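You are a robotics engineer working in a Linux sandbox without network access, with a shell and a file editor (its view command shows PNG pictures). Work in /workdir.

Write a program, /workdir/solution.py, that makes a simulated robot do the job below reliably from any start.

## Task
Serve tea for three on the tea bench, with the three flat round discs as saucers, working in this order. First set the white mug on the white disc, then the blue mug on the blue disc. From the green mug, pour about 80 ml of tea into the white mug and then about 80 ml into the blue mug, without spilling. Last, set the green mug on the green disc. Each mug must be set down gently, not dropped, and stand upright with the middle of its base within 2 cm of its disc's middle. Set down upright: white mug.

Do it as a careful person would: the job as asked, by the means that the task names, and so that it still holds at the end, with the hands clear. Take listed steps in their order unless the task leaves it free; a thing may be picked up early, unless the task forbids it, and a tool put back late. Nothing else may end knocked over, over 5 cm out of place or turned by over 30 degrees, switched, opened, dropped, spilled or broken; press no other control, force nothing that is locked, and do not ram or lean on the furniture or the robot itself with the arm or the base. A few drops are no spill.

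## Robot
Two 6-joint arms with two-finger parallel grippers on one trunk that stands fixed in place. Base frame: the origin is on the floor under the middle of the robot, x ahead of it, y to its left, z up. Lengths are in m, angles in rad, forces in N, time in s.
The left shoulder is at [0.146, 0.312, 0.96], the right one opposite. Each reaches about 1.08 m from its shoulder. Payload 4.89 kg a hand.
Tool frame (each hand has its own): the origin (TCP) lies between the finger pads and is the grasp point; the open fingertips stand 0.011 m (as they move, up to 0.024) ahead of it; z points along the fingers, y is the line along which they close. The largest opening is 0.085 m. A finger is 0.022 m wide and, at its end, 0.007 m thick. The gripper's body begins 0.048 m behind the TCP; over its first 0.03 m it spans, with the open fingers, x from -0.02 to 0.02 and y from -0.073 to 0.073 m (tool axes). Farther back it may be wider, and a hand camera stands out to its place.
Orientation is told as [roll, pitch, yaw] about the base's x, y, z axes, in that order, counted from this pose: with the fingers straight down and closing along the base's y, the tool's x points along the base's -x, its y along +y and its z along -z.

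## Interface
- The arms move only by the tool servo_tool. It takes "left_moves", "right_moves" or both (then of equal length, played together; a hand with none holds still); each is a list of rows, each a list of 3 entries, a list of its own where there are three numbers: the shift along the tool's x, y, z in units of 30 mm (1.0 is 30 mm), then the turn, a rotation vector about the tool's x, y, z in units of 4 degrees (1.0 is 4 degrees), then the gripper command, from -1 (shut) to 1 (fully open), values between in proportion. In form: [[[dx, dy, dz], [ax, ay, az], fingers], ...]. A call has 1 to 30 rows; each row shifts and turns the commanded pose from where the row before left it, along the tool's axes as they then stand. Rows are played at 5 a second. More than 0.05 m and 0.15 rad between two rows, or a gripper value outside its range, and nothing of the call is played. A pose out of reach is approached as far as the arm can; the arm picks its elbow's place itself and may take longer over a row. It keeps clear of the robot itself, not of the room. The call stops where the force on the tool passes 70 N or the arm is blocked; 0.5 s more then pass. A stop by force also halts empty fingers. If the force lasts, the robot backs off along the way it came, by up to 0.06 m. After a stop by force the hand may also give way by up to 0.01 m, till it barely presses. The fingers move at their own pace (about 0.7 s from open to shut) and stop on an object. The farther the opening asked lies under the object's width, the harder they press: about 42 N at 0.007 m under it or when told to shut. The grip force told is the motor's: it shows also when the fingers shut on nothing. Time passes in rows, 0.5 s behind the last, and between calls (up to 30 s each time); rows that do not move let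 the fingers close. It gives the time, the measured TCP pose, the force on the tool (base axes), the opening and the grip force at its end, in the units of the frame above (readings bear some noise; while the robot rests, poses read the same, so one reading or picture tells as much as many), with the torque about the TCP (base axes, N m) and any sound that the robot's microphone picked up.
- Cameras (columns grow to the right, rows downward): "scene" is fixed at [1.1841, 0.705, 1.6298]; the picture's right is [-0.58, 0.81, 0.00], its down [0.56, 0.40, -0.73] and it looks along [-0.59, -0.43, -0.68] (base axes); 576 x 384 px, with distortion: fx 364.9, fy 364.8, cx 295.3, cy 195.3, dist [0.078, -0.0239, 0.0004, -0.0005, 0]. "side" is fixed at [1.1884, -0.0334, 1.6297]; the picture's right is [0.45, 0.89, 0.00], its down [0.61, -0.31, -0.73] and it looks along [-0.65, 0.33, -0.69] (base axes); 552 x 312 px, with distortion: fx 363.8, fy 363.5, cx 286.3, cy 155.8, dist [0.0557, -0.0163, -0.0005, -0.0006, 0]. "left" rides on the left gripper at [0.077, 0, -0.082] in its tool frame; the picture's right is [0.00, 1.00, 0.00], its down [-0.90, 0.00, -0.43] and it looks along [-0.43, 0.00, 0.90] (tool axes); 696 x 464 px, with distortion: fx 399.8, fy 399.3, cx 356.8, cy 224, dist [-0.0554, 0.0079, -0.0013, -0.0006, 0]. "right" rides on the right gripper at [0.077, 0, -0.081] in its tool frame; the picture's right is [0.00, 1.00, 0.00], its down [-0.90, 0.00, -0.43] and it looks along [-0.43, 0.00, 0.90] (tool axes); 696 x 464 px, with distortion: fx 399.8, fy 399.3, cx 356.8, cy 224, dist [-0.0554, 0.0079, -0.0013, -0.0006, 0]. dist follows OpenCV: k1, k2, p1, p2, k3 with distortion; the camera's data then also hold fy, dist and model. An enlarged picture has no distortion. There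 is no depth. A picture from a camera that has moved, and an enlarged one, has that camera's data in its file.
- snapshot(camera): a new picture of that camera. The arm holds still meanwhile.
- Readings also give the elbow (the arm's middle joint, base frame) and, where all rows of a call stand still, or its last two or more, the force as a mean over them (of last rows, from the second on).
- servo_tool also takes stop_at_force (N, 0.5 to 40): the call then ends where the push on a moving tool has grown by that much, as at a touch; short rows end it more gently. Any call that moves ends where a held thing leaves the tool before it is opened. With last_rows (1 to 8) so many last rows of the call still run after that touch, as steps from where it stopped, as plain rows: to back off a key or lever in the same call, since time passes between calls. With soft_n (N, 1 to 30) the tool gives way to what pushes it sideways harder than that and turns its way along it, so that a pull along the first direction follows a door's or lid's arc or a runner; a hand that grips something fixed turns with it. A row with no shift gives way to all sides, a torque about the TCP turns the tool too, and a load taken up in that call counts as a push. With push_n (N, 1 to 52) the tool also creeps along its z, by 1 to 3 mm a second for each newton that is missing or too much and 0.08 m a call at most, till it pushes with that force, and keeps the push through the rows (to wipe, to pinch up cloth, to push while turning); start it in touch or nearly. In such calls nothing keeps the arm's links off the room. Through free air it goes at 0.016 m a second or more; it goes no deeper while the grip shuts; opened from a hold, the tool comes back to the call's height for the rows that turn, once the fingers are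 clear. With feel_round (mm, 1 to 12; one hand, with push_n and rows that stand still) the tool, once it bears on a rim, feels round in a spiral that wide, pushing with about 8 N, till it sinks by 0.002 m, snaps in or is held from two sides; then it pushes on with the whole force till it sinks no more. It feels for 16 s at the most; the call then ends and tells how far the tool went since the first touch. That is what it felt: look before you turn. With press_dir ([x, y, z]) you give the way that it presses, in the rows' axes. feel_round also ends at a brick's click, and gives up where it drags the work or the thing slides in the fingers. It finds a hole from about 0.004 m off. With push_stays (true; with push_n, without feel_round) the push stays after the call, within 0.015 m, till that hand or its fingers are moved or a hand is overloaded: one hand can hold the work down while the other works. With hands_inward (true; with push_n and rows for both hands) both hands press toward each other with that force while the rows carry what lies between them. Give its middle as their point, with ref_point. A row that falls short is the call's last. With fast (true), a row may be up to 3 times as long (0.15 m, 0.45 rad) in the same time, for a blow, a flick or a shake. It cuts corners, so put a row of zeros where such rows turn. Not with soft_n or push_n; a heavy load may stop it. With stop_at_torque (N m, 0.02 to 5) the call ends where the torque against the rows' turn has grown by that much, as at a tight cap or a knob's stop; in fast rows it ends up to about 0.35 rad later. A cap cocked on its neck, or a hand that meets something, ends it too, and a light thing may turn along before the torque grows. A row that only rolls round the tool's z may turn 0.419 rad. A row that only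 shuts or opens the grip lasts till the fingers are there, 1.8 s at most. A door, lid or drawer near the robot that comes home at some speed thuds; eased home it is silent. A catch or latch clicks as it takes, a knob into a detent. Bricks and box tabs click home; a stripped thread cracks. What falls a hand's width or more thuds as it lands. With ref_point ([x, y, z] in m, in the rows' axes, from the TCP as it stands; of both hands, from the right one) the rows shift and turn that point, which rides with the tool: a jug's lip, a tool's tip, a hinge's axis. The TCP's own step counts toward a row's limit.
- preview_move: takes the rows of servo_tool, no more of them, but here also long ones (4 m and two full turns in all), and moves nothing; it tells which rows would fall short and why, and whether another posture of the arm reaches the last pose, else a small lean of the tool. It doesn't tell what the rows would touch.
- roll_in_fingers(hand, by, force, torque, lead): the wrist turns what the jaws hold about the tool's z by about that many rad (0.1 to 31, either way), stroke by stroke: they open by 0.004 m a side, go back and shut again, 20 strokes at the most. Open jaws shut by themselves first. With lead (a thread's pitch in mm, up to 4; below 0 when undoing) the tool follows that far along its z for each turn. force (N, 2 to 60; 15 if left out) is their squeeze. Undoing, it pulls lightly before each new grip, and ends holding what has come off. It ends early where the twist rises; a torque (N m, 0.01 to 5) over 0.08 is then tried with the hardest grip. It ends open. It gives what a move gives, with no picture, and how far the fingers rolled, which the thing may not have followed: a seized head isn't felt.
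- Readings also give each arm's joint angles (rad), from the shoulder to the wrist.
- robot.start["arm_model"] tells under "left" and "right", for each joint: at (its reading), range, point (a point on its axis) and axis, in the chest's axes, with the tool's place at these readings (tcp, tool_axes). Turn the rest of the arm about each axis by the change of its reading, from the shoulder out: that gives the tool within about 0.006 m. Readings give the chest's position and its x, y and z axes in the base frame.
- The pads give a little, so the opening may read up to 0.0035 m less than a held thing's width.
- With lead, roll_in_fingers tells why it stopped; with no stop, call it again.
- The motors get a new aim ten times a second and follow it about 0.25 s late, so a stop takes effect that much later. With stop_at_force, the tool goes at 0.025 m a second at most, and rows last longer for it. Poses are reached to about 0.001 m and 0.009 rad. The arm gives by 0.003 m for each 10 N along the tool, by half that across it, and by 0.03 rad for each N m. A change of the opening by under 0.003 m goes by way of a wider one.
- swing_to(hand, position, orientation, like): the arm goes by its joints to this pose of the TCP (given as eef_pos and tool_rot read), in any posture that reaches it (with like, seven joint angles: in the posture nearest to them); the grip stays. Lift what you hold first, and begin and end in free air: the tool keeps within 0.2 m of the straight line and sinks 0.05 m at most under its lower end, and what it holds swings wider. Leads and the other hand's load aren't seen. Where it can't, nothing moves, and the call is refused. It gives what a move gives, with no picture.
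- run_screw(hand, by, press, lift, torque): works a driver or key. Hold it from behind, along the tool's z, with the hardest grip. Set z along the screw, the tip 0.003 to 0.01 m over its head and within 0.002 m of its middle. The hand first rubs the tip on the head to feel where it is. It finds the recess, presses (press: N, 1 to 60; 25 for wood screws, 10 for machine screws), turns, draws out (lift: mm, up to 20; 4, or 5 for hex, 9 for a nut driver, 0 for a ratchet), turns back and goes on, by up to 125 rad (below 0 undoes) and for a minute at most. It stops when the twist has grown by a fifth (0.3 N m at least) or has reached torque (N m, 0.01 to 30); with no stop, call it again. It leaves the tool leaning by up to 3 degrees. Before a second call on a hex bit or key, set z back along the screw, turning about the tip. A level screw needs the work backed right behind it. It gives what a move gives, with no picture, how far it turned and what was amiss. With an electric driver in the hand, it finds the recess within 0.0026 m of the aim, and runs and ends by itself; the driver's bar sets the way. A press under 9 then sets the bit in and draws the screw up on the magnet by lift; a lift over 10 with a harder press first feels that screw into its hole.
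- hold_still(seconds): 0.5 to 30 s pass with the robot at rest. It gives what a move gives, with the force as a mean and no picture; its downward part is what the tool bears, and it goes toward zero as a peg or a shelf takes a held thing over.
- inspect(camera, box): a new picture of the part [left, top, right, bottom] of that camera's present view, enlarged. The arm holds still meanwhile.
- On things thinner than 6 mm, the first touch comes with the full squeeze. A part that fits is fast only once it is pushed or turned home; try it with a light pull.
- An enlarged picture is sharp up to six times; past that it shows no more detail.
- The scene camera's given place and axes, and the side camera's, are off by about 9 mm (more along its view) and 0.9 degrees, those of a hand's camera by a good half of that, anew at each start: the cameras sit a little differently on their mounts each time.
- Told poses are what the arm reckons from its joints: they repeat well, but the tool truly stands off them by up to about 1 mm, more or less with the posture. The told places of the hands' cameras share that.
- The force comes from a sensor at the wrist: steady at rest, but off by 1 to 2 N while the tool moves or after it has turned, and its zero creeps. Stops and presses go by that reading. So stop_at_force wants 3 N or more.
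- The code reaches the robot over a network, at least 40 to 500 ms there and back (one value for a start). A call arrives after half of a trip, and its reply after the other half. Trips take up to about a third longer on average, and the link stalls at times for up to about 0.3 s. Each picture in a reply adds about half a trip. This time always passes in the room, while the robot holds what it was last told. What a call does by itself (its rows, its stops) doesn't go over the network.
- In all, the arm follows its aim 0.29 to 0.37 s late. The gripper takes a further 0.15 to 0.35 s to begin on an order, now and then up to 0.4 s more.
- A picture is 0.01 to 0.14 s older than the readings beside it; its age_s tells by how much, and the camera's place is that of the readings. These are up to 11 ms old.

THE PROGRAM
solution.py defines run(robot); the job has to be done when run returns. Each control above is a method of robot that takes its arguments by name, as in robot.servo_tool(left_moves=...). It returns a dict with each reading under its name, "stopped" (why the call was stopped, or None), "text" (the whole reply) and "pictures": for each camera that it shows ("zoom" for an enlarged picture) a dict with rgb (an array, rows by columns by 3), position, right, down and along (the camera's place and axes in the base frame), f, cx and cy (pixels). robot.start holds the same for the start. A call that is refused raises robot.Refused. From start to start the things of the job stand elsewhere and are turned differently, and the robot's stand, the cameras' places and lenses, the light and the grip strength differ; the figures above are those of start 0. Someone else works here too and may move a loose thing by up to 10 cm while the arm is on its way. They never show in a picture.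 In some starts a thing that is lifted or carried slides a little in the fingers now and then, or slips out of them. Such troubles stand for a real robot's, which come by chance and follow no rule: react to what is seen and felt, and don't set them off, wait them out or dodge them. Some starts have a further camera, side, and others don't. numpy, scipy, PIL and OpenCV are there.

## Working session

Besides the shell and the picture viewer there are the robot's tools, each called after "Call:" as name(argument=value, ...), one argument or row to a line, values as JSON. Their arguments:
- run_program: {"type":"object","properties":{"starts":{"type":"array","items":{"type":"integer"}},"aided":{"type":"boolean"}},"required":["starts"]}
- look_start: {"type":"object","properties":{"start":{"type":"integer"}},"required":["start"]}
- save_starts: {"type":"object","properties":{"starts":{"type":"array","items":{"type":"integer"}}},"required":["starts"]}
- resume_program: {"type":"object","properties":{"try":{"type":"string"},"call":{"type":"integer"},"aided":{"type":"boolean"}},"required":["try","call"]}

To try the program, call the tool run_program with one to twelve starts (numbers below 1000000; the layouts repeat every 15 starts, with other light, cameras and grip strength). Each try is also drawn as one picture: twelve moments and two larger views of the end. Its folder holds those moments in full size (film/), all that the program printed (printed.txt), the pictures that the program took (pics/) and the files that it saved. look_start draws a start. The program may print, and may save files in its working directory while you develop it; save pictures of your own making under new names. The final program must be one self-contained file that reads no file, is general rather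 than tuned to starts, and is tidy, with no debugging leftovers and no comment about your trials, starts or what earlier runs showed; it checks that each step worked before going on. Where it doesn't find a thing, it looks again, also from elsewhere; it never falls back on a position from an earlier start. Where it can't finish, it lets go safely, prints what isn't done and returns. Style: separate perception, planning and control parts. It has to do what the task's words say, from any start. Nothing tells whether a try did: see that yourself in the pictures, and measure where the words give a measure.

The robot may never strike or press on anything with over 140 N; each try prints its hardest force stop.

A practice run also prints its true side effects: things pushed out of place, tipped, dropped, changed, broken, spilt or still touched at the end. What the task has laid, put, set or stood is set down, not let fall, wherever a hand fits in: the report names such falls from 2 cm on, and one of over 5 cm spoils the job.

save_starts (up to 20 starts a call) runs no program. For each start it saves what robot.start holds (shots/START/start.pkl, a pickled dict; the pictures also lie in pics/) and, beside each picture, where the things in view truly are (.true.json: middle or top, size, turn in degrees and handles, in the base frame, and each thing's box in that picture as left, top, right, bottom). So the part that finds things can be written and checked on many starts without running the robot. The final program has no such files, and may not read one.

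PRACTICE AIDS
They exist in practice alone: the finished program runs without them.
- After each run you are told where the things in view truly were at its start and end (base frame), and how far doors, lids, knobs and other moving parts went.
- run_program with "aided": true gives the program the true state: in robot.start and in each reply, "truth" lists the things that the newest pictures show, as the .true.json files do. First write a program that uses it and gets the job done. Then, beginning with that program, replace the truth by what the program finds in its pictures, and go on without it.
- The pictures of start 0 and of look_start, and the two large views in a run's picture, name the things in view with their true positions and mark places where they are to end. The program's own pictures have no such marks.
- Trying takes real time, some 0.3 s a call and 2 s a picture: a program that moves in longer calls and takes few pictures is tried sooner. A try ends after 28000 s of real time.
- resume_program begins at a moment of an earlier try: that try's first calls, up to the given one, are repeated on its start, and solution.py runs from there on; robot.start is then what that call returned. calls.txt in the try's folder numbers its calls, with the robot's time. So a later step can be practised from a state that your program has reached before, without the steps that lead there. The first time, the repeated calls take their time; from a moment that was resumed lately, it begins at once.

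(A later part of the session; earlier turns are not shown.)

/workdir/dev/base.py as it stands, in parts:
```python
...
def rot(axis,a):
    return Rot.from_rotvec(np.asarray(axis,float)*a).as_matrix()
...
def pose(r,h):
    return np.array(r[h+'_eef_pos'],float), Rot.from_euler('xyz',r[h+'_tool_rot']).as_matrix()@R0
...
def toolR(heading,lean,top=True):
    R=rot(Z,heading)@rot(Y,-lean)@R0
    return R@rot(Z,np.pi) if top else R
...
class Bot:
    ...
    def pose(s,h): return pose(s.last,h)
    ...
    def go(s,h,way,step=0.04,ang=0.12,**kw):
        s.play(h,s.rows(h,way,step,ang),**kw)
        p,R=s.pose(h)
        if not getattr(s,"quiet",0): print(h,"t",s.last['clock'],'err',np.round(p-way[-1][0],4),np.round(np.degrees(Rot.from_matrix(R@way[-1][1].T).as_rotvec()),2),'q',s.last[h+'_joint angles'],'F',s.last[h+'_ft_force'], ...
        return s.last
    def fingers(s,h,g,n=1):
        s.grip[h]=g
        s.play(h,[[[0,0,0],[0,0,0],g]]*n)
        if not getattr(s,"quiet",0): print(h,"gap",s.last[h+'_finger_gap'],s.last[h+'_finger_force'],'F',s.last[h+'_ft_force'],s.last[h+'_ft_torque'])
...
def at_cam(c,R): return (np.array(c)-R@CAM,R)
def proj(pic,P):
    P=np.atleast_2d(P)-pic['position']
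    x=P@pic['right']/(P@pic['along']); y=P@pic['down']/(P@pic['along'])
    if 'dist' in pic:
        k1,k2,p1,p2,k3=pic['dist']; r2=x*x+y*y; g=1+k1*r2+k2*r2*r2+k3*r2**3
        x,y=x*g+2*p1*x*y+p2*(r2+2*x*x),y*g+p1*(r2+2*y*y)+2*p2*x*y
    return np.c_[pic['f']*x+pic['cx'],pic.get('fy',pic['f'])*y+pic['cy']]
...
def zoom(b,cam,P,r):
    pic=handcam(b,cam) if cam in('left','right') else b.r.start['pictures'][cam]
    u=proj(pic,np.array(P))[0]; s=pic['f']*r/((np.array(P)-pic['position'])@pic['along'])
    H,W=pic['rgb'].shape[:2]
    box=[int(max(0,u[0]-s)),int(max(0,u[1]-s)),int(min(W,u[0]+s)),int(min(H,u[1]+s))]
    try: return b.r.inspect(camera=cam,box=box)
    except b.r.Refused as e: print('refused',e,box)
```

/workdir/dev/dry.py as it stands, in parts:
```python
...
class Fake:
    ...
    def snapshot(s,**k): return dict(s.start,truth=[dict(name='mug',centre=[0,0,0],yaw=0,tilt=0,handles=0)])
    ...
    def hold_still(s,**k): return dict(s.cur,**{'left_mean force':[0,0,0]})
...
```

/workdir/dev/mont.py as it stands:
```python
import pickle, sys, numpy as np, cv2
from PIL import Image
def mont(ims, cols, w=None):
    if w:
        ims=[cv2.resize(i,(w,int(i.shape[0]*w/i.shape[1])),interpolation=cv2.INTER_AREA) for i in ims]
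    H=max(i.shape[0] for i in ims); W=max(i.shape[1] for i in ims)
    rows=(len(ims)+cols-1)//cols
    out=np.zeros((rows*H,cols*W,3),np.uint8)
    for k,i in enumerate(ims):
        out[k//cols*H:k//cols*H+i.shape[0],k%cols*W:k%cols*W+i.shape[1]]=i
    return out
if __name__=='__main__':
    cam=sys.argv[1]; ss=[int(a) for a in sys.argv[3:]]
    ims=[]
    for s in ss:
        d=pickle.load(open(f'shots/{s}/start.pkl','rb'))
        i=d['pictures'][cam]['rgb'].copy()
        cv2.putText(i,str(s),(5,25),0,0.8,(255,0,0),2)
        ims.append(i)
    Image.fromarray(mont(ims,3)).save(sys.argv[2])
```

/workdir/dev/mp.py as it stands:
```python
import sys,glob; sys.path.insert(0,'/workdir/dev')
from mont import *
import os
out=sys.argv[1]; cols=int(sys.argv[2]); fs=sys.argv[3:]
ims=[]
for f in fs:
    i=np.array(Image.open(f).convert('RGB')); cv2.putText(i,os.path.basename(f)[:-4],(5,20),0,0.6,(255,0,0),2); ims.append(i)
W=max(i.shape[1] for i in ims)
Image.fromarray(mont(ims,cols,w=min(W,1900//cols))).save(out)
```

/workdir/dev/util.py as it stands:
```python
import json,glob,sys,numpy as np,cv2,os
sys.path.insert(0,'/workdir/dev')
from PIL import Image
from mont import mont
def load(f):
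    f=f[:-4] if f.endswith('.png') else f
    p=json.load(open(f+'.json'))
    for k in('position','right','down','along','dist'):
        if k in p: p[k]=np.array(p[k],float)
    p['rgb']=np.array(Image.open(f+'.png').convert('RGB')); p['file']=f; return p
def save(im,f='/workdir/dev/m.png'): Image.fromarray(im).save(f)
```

View /workdir/dev/m.png

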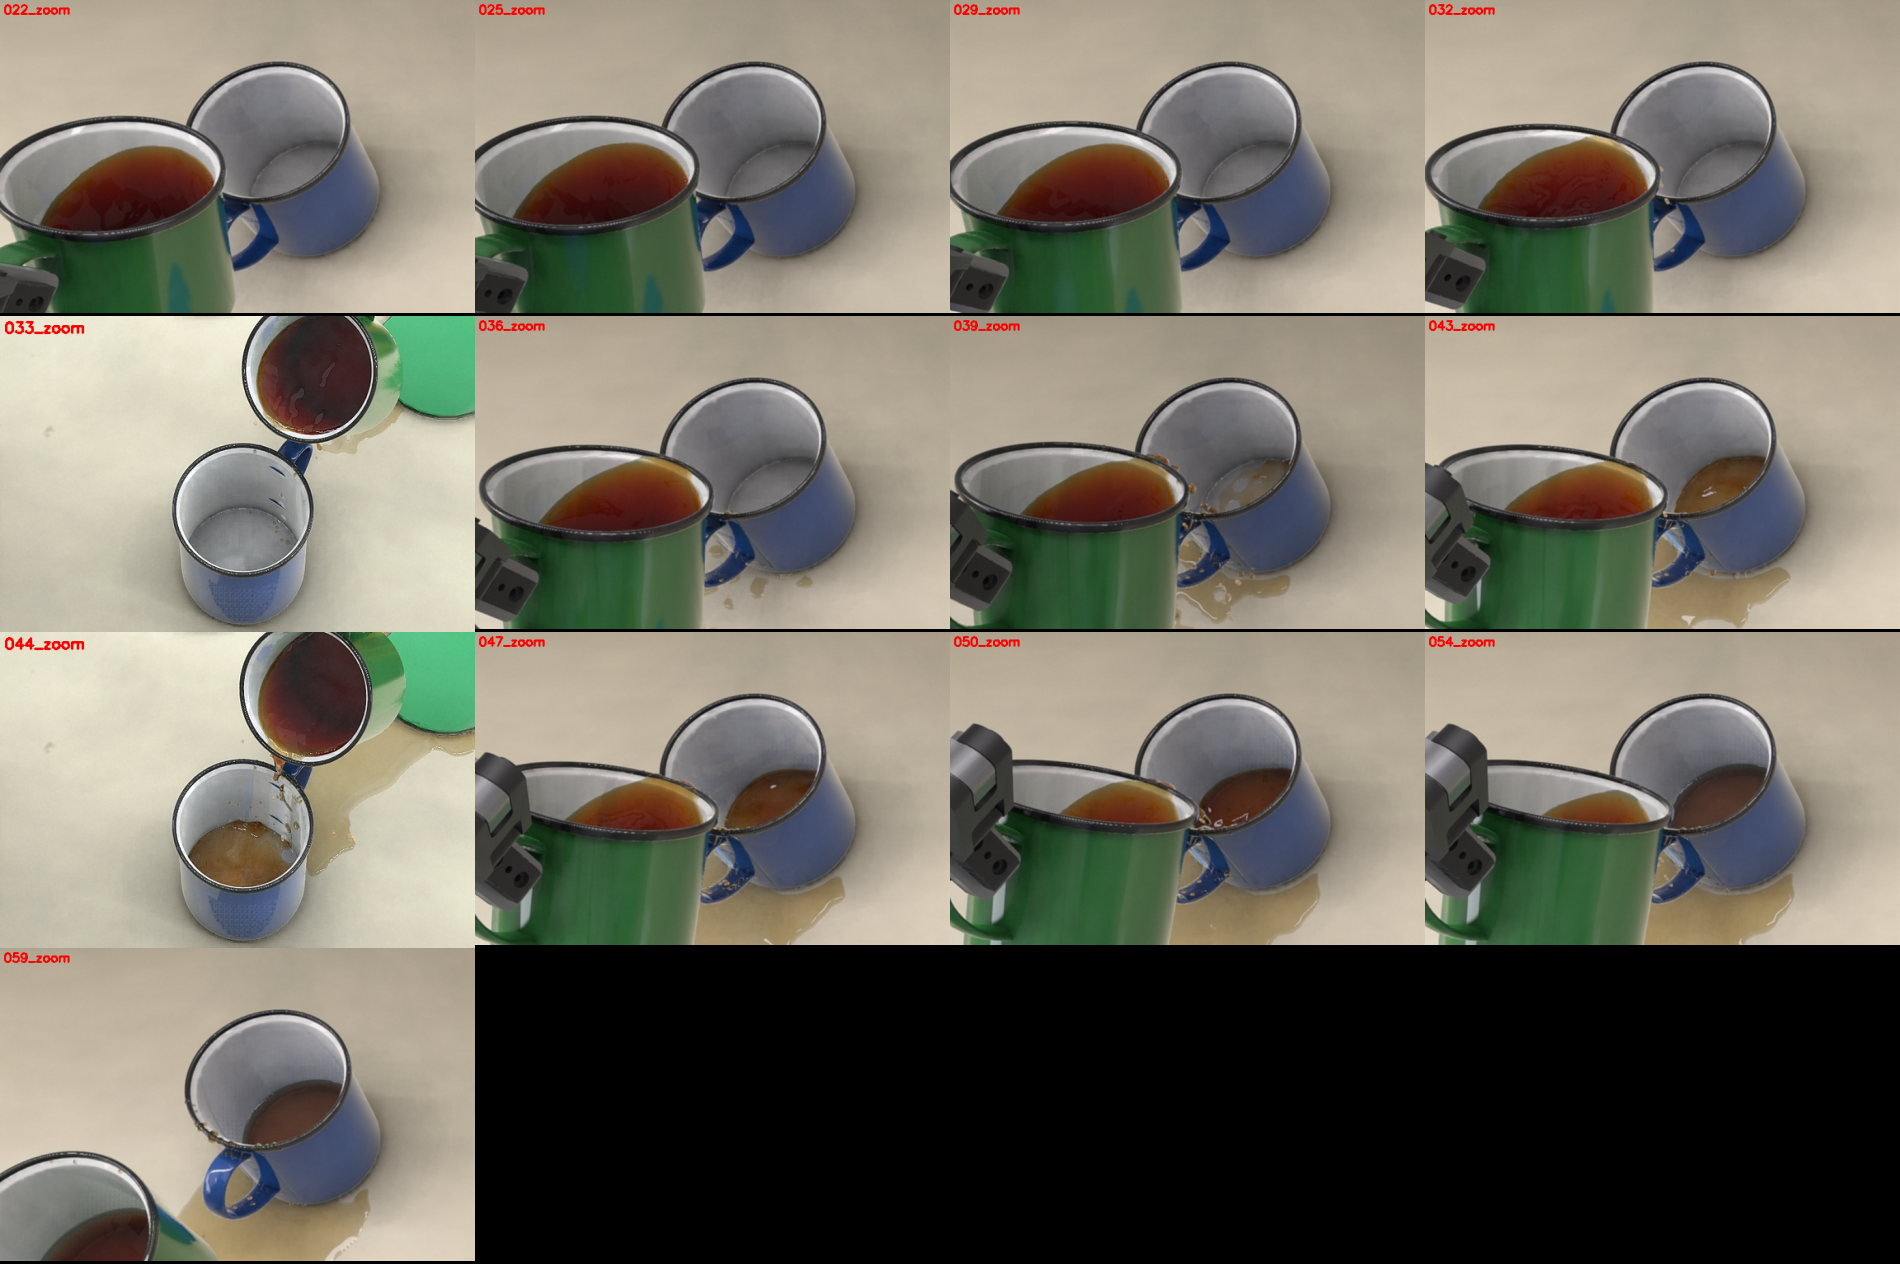

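View /workdir/dev/m2.png

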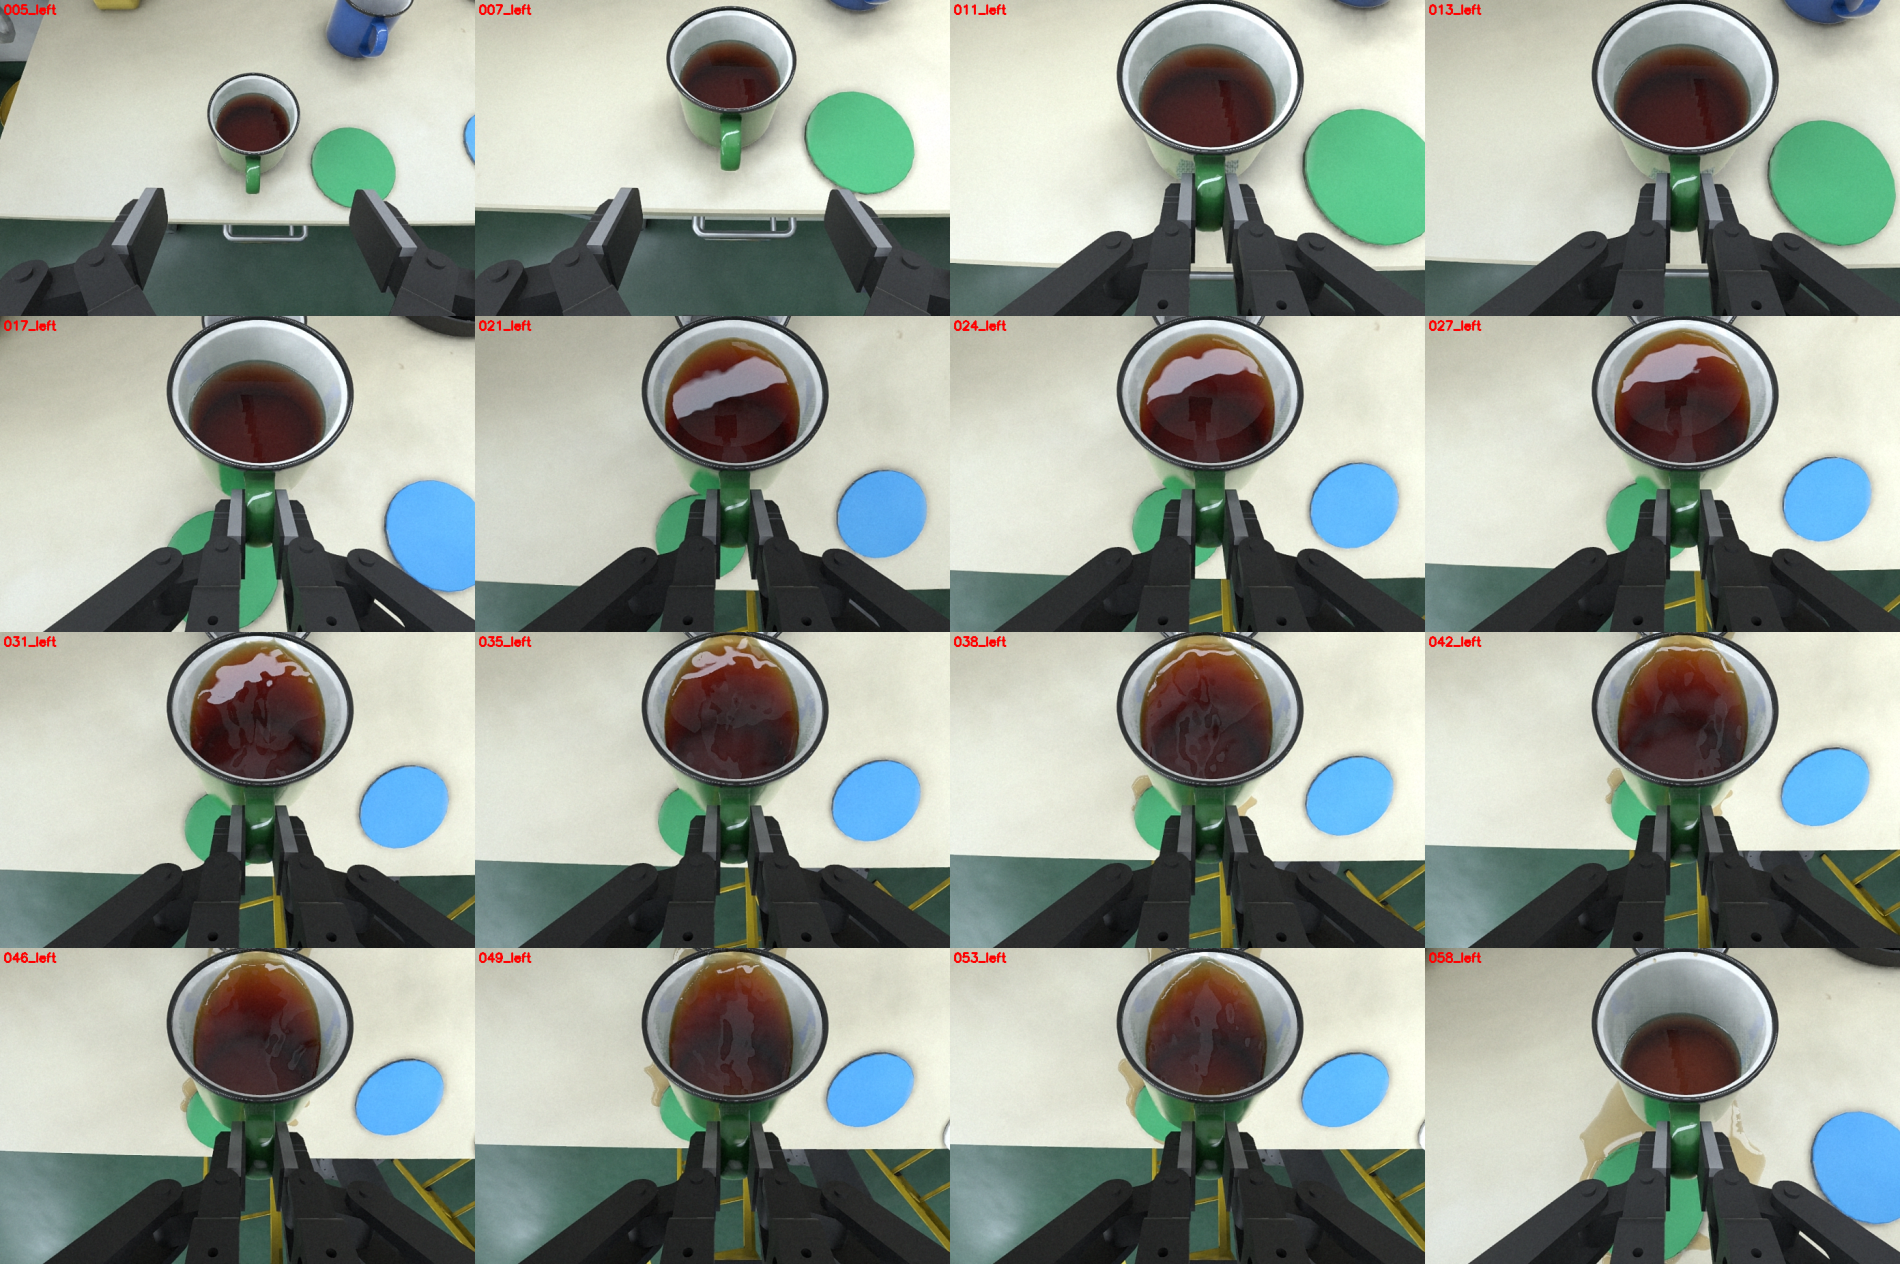

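```bash
cd /workdir; cat > dev/e7.py <<'E'
d=np.radians
def mug(r,near):
    t=min([t for t in r['truth'] if 'mug' in t['name']],key=lambda t:np.linalg.norm(np.array(t['centre'])-near))
    return {k:t[k] for k in ('centre','yaw','tilt','handles')}
def run(robot):
    b=Bot(robot); b.quiet=1; T0=time.time()
    def tm(s): print(s,'wall',round(time.time()-T0,1),'sim',b.last['clock'])
    G=np.array([0.687,0.624,0.8]); B=np.array([0.855,0.477,0.8]); W=np.array([0.815,0.127,0.8])
    def gp(base,head,r,z,lean=50): return base+rot(Z,head)@np.array([-r,0,z]),toolR(head,d(lean))
    p,R=b.pose('left')
    b.go('left',[([0.55,0.55,1.15],R@rot(Z,-1.2)),([0.6,0.55,1.15],R@rot(Z,-2.4))],ang=0.14)
    b.go('right',[at_cam([0.6,0.1,1.2],toolR(d(40),d(25),False)),at_cam([0.72,0.17,0.96],toolR(d(70),d(55),False))],ang=0.14)
    tm('free')
    p,R=gp(G,0,0.072,0.069)
    b.go('left',[(p-0.06*R[:,2]+0.08*Z,R),(p-0.06*R[:,2],R)])
    b.go('left',[(p,R)],step=0.015)
    b.fingers('left',-1)
    tm('grip')
    robot.snapshot(camera='left'); tm('pic')
    Rg=R; lip=np.array([0.043,0,0.08]); tcp=np.array([-0.072,0,0.069])
    def at(L,tilt):
        M=rot(Y,d(tilt)); return L+M@(tcp-lip),M@Rg
    def lippos(t): return B+np.array([-0.008,0,0.08+0.006+0.035/np.tan(d(max(t,22)))])
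    b.go('left',[(p+0.1*Z,R)],step=0.012)
    b.go('left',[at(B+[-0.03,0,0.18],0)],step=0.015)
    tm('carry')
    print('F',robot.hold_still(seconds=1)['left_mean force'])
    b.go('left',[at(lippos(22),22),at(lippos(28),28)],step=0.015,ang=d(3))
    b.go('left',[at(lippos(t),t) for t in range(29,42)],ang=d(1.5))
    zoom(b,'right',B+0.1*Z,0.06); tm('pic')
    b.go('left',[at(lippos(t),t) for t in range(42,50)],ang=d(1.5)); tm('tilt')
    zoom(b,'right',B+0.1*Z,0.06); tm('pic')
    b.last=robot.hold_still(seconds=2); tm('hold')
    zoom(b,'right',B+0.1*Z,0.06)
    b.go('left',[at(lippos(40),40),at(lippos(30),30),at(lippos(22),22),at(B+[-0.03,0,0.18],0)],step=0.015,ang=d(4))
    b.last=robot.hold_still(seconds=1); print('F',b.last['left_mean force']); tm('back')
    r=robot.snapshot(camera='left'); zoom(b,'scene',B+0.05*Z,0.07); tm('2 pics')
E
cat dev/base.py dev/e7.py > solution.py;  python3 dev/dry.py 0 | cut -c1-120 | grep -E "BAD|Error|err"
```

```text
(no output)
```

Call:
run_program(
  starts=[0,15],
  aided=true,
)

```text
start 0: the program ran to its end; ended at 40 s after 20 calls; force stops 0; side effects: mug is still touched; picture: runs/008_start0/film.png
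truly, at the start (base frame, m): mug middle [0.796, 0.127, 0.847], turned 180.0 degrees; wear disc middle [0.636, 0.135, 0.803], turned 18.0 degrees; enamel mug middle [0.839, 0.477, 0.84], turned 180.0 degrees; wear disc middle [0.685, 0.307, 0.803], turned 11.0 degrees; enamel mug middle [0.671, 0.624, 0.84], turned 180.0 degrees; wear disc middle [0.656, 0.504, 0.803], turned 163.0 degrees
truly, at the end (base frame, m): mug middle [0.796, 0.127, 0.847], turned 180.0 degrees; wear disc middle [0.636, 0.135, 0.803], turned 18.0 degrees; enamel mug middle [0.841, 0.477, 0.84], turned -180.0 degrees; wear disc middle [0.685, 0.307, 0.803], turned 11.0 degrees; enamel mug middle [0.767, 0.477, 0.94], turned 180.0 degrees; wear disc middle [0.656, 0.504, 0.803], turned 163.0 degrees; kettle switch middle [0.914, 0.162, 0.838], turned to 0.0 degrees (shut 0.0, open 14.0); kettle lid middle [1.011, 0.214, 1.015], turned to -0.0 degrees (shut 0.0, open 82.0); kettle middle [1.01, 0.186, 0.914], turned -90.0 degrees; kettle base middle [1.01, 0.218, 0.811], turned -90.0 degrees
truly, parts that move: kettle switch turns from 0 (shut) to 14 (open) degrees: 0 at the start, 0 to 0 on the way, 0 at the end; kettle lid turns from 0 (shut) to 82 (open) degrees: -0 at the start, -0 to -0 on the way, -0 at the end; spoons drawer slides from 0 (shut) to 429 (open) mm: 0 at the start, 0 to 0 on the way, 0 at the end; tea towels drawer slides from 0 (shut) to 429 (open) mm: -0 at the start, -0 to -0 on the way, -0 at the end
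free wall 14.9 sim 8.2
grip wall 30.1 sim 14.9
pic wall 32.6 sim 14.9
carry wall 50.6 sim 20.6
F [1.0, -2.19, -0.36]
pic wall 104.5 sim 28.4
tilt wall 132.7 sim 30.8
pic wall 136.2 sim 30.8
hold wall 165.0 sim 33.5
F [1.14, -2.04, 0.66]
back wall 202.7 sim 39.2
2 pics wall 208.5 sim 39.2

start 15: the program ran to its end; ended at 40 s after 20 calls; force stops 0; side effects: mug is still touched; picture: runs/008_start15/film.png
truly, at the start (base frame, m): mug middle [0.796, 0.127, 0.847], turned 180.0 degrees; wear disc middle [0.636, 0.135, 0.803], turned 18.0 degrees; enamel mug middle [0.839, 0.477, 0.84], turned 180.0 degrees; wear disc middle [0.685, 0.307, 0.803], turned 11.0 degrees; enamel mug middle [0.671, 0.624, 0.84], turned 180.0 degrees; wear disc middle [0.656, 0.504, 0.803], turned 163.0 degrees
truly, at the end (base frame, m): mug middle [0.796, 0.127, 0.847], turned 180.0 degrees; wear disc middle [0.636, 0.135, 0.803], turned 18.0 degrees; enamel mug middle [0.84, 0.476, 0.84], turned 179.0 degrees; wear disc middle [0.685, 0.307, 0.803], turned 11.0 degrees; enamel mug middle [0.767, 0.476, 0.938], turned 180.0 degrees; wear disc middle [0.656, 0.504, 0.803], turned 163.0 degrees; kettle switch middle [0.914, 0.162, 0.838], turned to 0.0 degrees (shut 0.0, open 14.0); kettle lid middle [1.011, 0.214, 1.015], turned to -0.0 degrees (shut 0.0, open 82.0); kettle middle [1.01, 0.186, 0.914], turned -90.0 degrees; kettle base middle [1.01, 0.218, 0.811], turned -90.0 degrees
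truly, parts that move: kettle switch turns from 0 (shut) to 14 (open) degrees: 0 at the start, 0 to 0 on the way, 0 at the end; kettle lid turns from 0 (shut) to 82 (open) degrees: -0 at the start, -0 to -0 on the way, -0 at the end; spoons drawer slides from 0 (shut) to 429 (open) mm: 0 at the start, 0 to 0 on the way, 0 at the end; tea towels drawer slides from 0 (shut) to 429 (open) mm: -0 at the start, -0 to -0 on the way, -0 at the end
free wall 13.9 sim 7.8
grip wall 28.3 sim 14.4
pic wall 30.9 sim 14.4
carry wall 50.0 sim 20.5
F [-1.21, -1.36, -4.97]
pic wall 105.3 sim 28.4
tilt wall 137.5 sim 31.0
pic wall 141.7 sim 31.0
hold wall 172.7 sim 33.9
F [-1.01, -2.15, -4.39]
back wall 212.5 sim 39.4
2 pics wall 218.7 sim 39.4
```

```bash
cd /workdir; ls runs; python3 dev/mp.py dev/m.png 3 $(ls runs/008*/pics/*.png | tail -6)  $(ls runs/009*/pics/*.png | tail -6)
```

```text
002_start0
003_start0
004_start0
005_start0
006_start0
007_start0
008_start0
008_start15ls: cannot access 'runs/009*/pics/*.png': No such file or directory
```

View /workdir/dev/m.png

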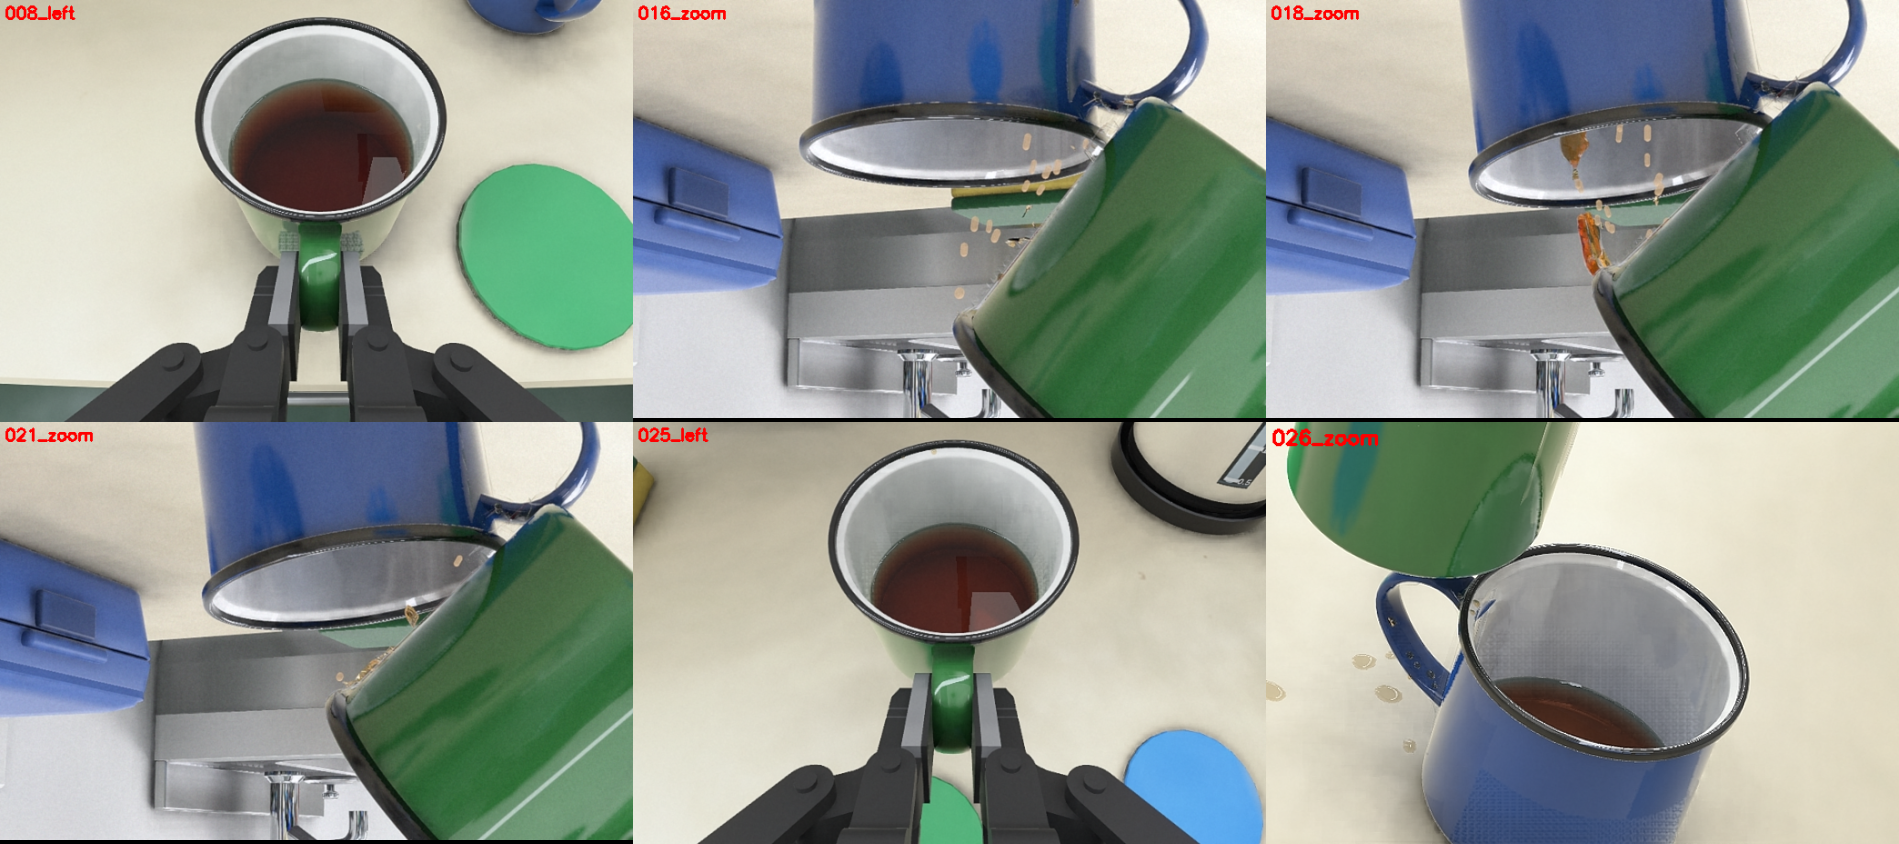

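```bash
cd /workdir; python3 - <<'E'
import sys; sys.path.insert(0,'dev')
from util import *; from base import *
ims=[]
for f in ['runs/002_start0/pics/008_left','runs/003_start0/pics/021_right']:
    p=load(f)
    # tool frame from told camera
    Rc=np.c_[p['right'],p['down'],p['along']]
    st=pickle.load(open('shots/0/start.pkl','rb')); h=f.split('_')[-1]
    p0,Rt=pose(st,h); s=st['pictures'][h]
    Rm=Rt.T@np.c_[s['right'],s['down'],s['along']]; tm=Rt.T@(s['position']-p0)
    print(tm,Rm.round(4))
    q=dict(p); q['position']=tm; q['right'],q['down'],q['along']=Rm.T
    S=2.7
    im=(255*(p['rgb']/255.)**0.55).astype(np.uint8)
    im=cv2.resize(im,None,fx=S,fy=S,interpolation=cv2.INTER_CUBIC)
    for sg in(-1,1):
        for y in (0.0426,0.0496):
            P=np.array([[0.011,sg*y,-0.026],[0.011,sg*y,0.011],[-0.011,sg*y,0.011],[-0.011,sg*y,-0.026]])
            cv2.polylines(im,[((proj(q,P)+0.5)*S).astype(np.int32)],True,(255,0,0),1)
    ims.append(im[int(250*S):])
save(mont(ims,1))
for n in range(8):
    st=pickle.load(open(f'shots/{n}/start.pkl','rb'))
    for h in('left','right'):
        p0,Rt=pose(st,h); s=st['pictures'][h]
        print(n,h,(Rt.T@(s['position']-p0)).round(4),(Rt.T@s['along']).round(4),s['f'],s['cx'],s['cy'],s['dist'])
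E
```

```text
[ 0.07749885 -0.000655   -0.0808    ] [[ 0.000e+00 -9.027e-01 -4.301e-01]
 [ 1.000e+00  0.000e+00 -2.000e-04]
 [ 2.000e-04 -4.301e-01  9.027e-01]]
[ 0.07566305  0.0002     -0.08144884] [[-1.000e-04 -9.025e-01 -4.307e-01]
 [ 1.000e+00  5.000e-04 -1.200e-03]
 [ 1.300e-03 -4.307e-01  9.025e-01]]
0 left [ 0.0775 -0.0007 -0.0808] [-4.301e-01 -2.000e-04  9.027e-01] 399.8 356.8 224.0 [-0.0554  0.0079 -0.0013 -0.0006  0.    ]
0 right [ 0.0757  0.0002 -0.0814] [-0.4307 -0.0012  0.9025] 399.8 356.8 224.0 [-0.0554  0.0079 -0.0013 -0.0006  0.    ]
1 left [ 0.0772  0.     -0.0811] [-0.4283 -0.0017  0.9036] 399.8 356.8 224.0 [-0.0554  0.0079 -0.0013 -0.0006  0.    ]
1 right [ 0.0766 -0.0008 -0.0813] [-0.4285 -0.0015  0.9036] 399.8 356.8 224.0 [-0.0554  0.0079 -0.0013 -0.0006  0.    ]
2 left [ 0.0761  0.     -0.0812] [-4.311e-01  1.000e-04  9.023e-01] 399.8 356.8 224.0 [-0.0554  0.0079 -0.0013 -0.0006  0.    ]
2 right [ 0.0779  0.0001 -0.0815] [-4.306e-01  2.000e-04  9.026e-01] 399.8 356.8 224.0 [-0.0554  0.0079 -0.0013 -0.0006  0.    ]
3 left [ 0.0763  0.0002 -0.0811] [-4.300e-01  9.000e-04  9.029e-01] 399.8 356.8 224.0 [-0.0554  0.0079 -0.0013 -0.0006  0.    ]
3 right [ 0.0782  0.0004 -0.0813] [-4.308e-01 -2.000e-04  9.024e-01] 399.8 356.8 224.0 [-0.0554  0.0079 -0.0013 -0.0006  0.    ]
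4 left [ 0.0771 -0.0006 -0.0811] [-4.307e-01  3.000e-04  9.025e-01] 399.8 356.8 224.0 [-0.0554  0.0079 -0.0013 -0.0006  0.    ]
4 right [ 0.0763  0.0008 -0.0813] [-4.318e-01 -3.000e-04  9.019e-01] 399.8 356.8 224.0 [-0.0554  0.0079 -0.0013 -0.0006  0.    ]
5 left [ 0.0769 -0.0003 -0.0812] [-4.311e-01 -8.000e-04  9.023e-01] 399.8 356.8 224.0 [-0.0554  0.0079 -0.0013 -0.0006  0.    ]
5 right [ 0.0762  0.0004 -0.0817] [-4.320e-01  6.000e-04  9.019e-01] 399.8 356.8 224.0 [-0.0554  0.0079 -0.0013 -0.0006  0.    ]
6 left [ 0.0766 -0.0002 -0.0812] [-4.302e-01  7.000e-04  9.028e-01] 399.8 356.8 224.0 [-0.0554  0.0079 -0.0013 -0.0006  0.    ]
6 right [ 0.0776  0.0009 -0.0814] [-4.303e-01 -1.000e-04  9.027e-01] 399.8 356.8 224.0 [-0.0554  0.0079 -0.0013 -0.0006  0.    ]
7 left [ 0.0772  0.0001 -0.0814] [-4.308e-01 -1.000e-04  9.025e-01] 399.8 356.8 224.0 [-0.0554  0.0079 -0.0013 -0.0006  0.    ]
7 right [ 0.0785  0.0005 -0.0803] [-4.318e-01  1.000e-04  9.020e-01] 399.8 356.8 224.0 [-0.0554  0.0079 -0.0013 -0.0006  0.    ]
```

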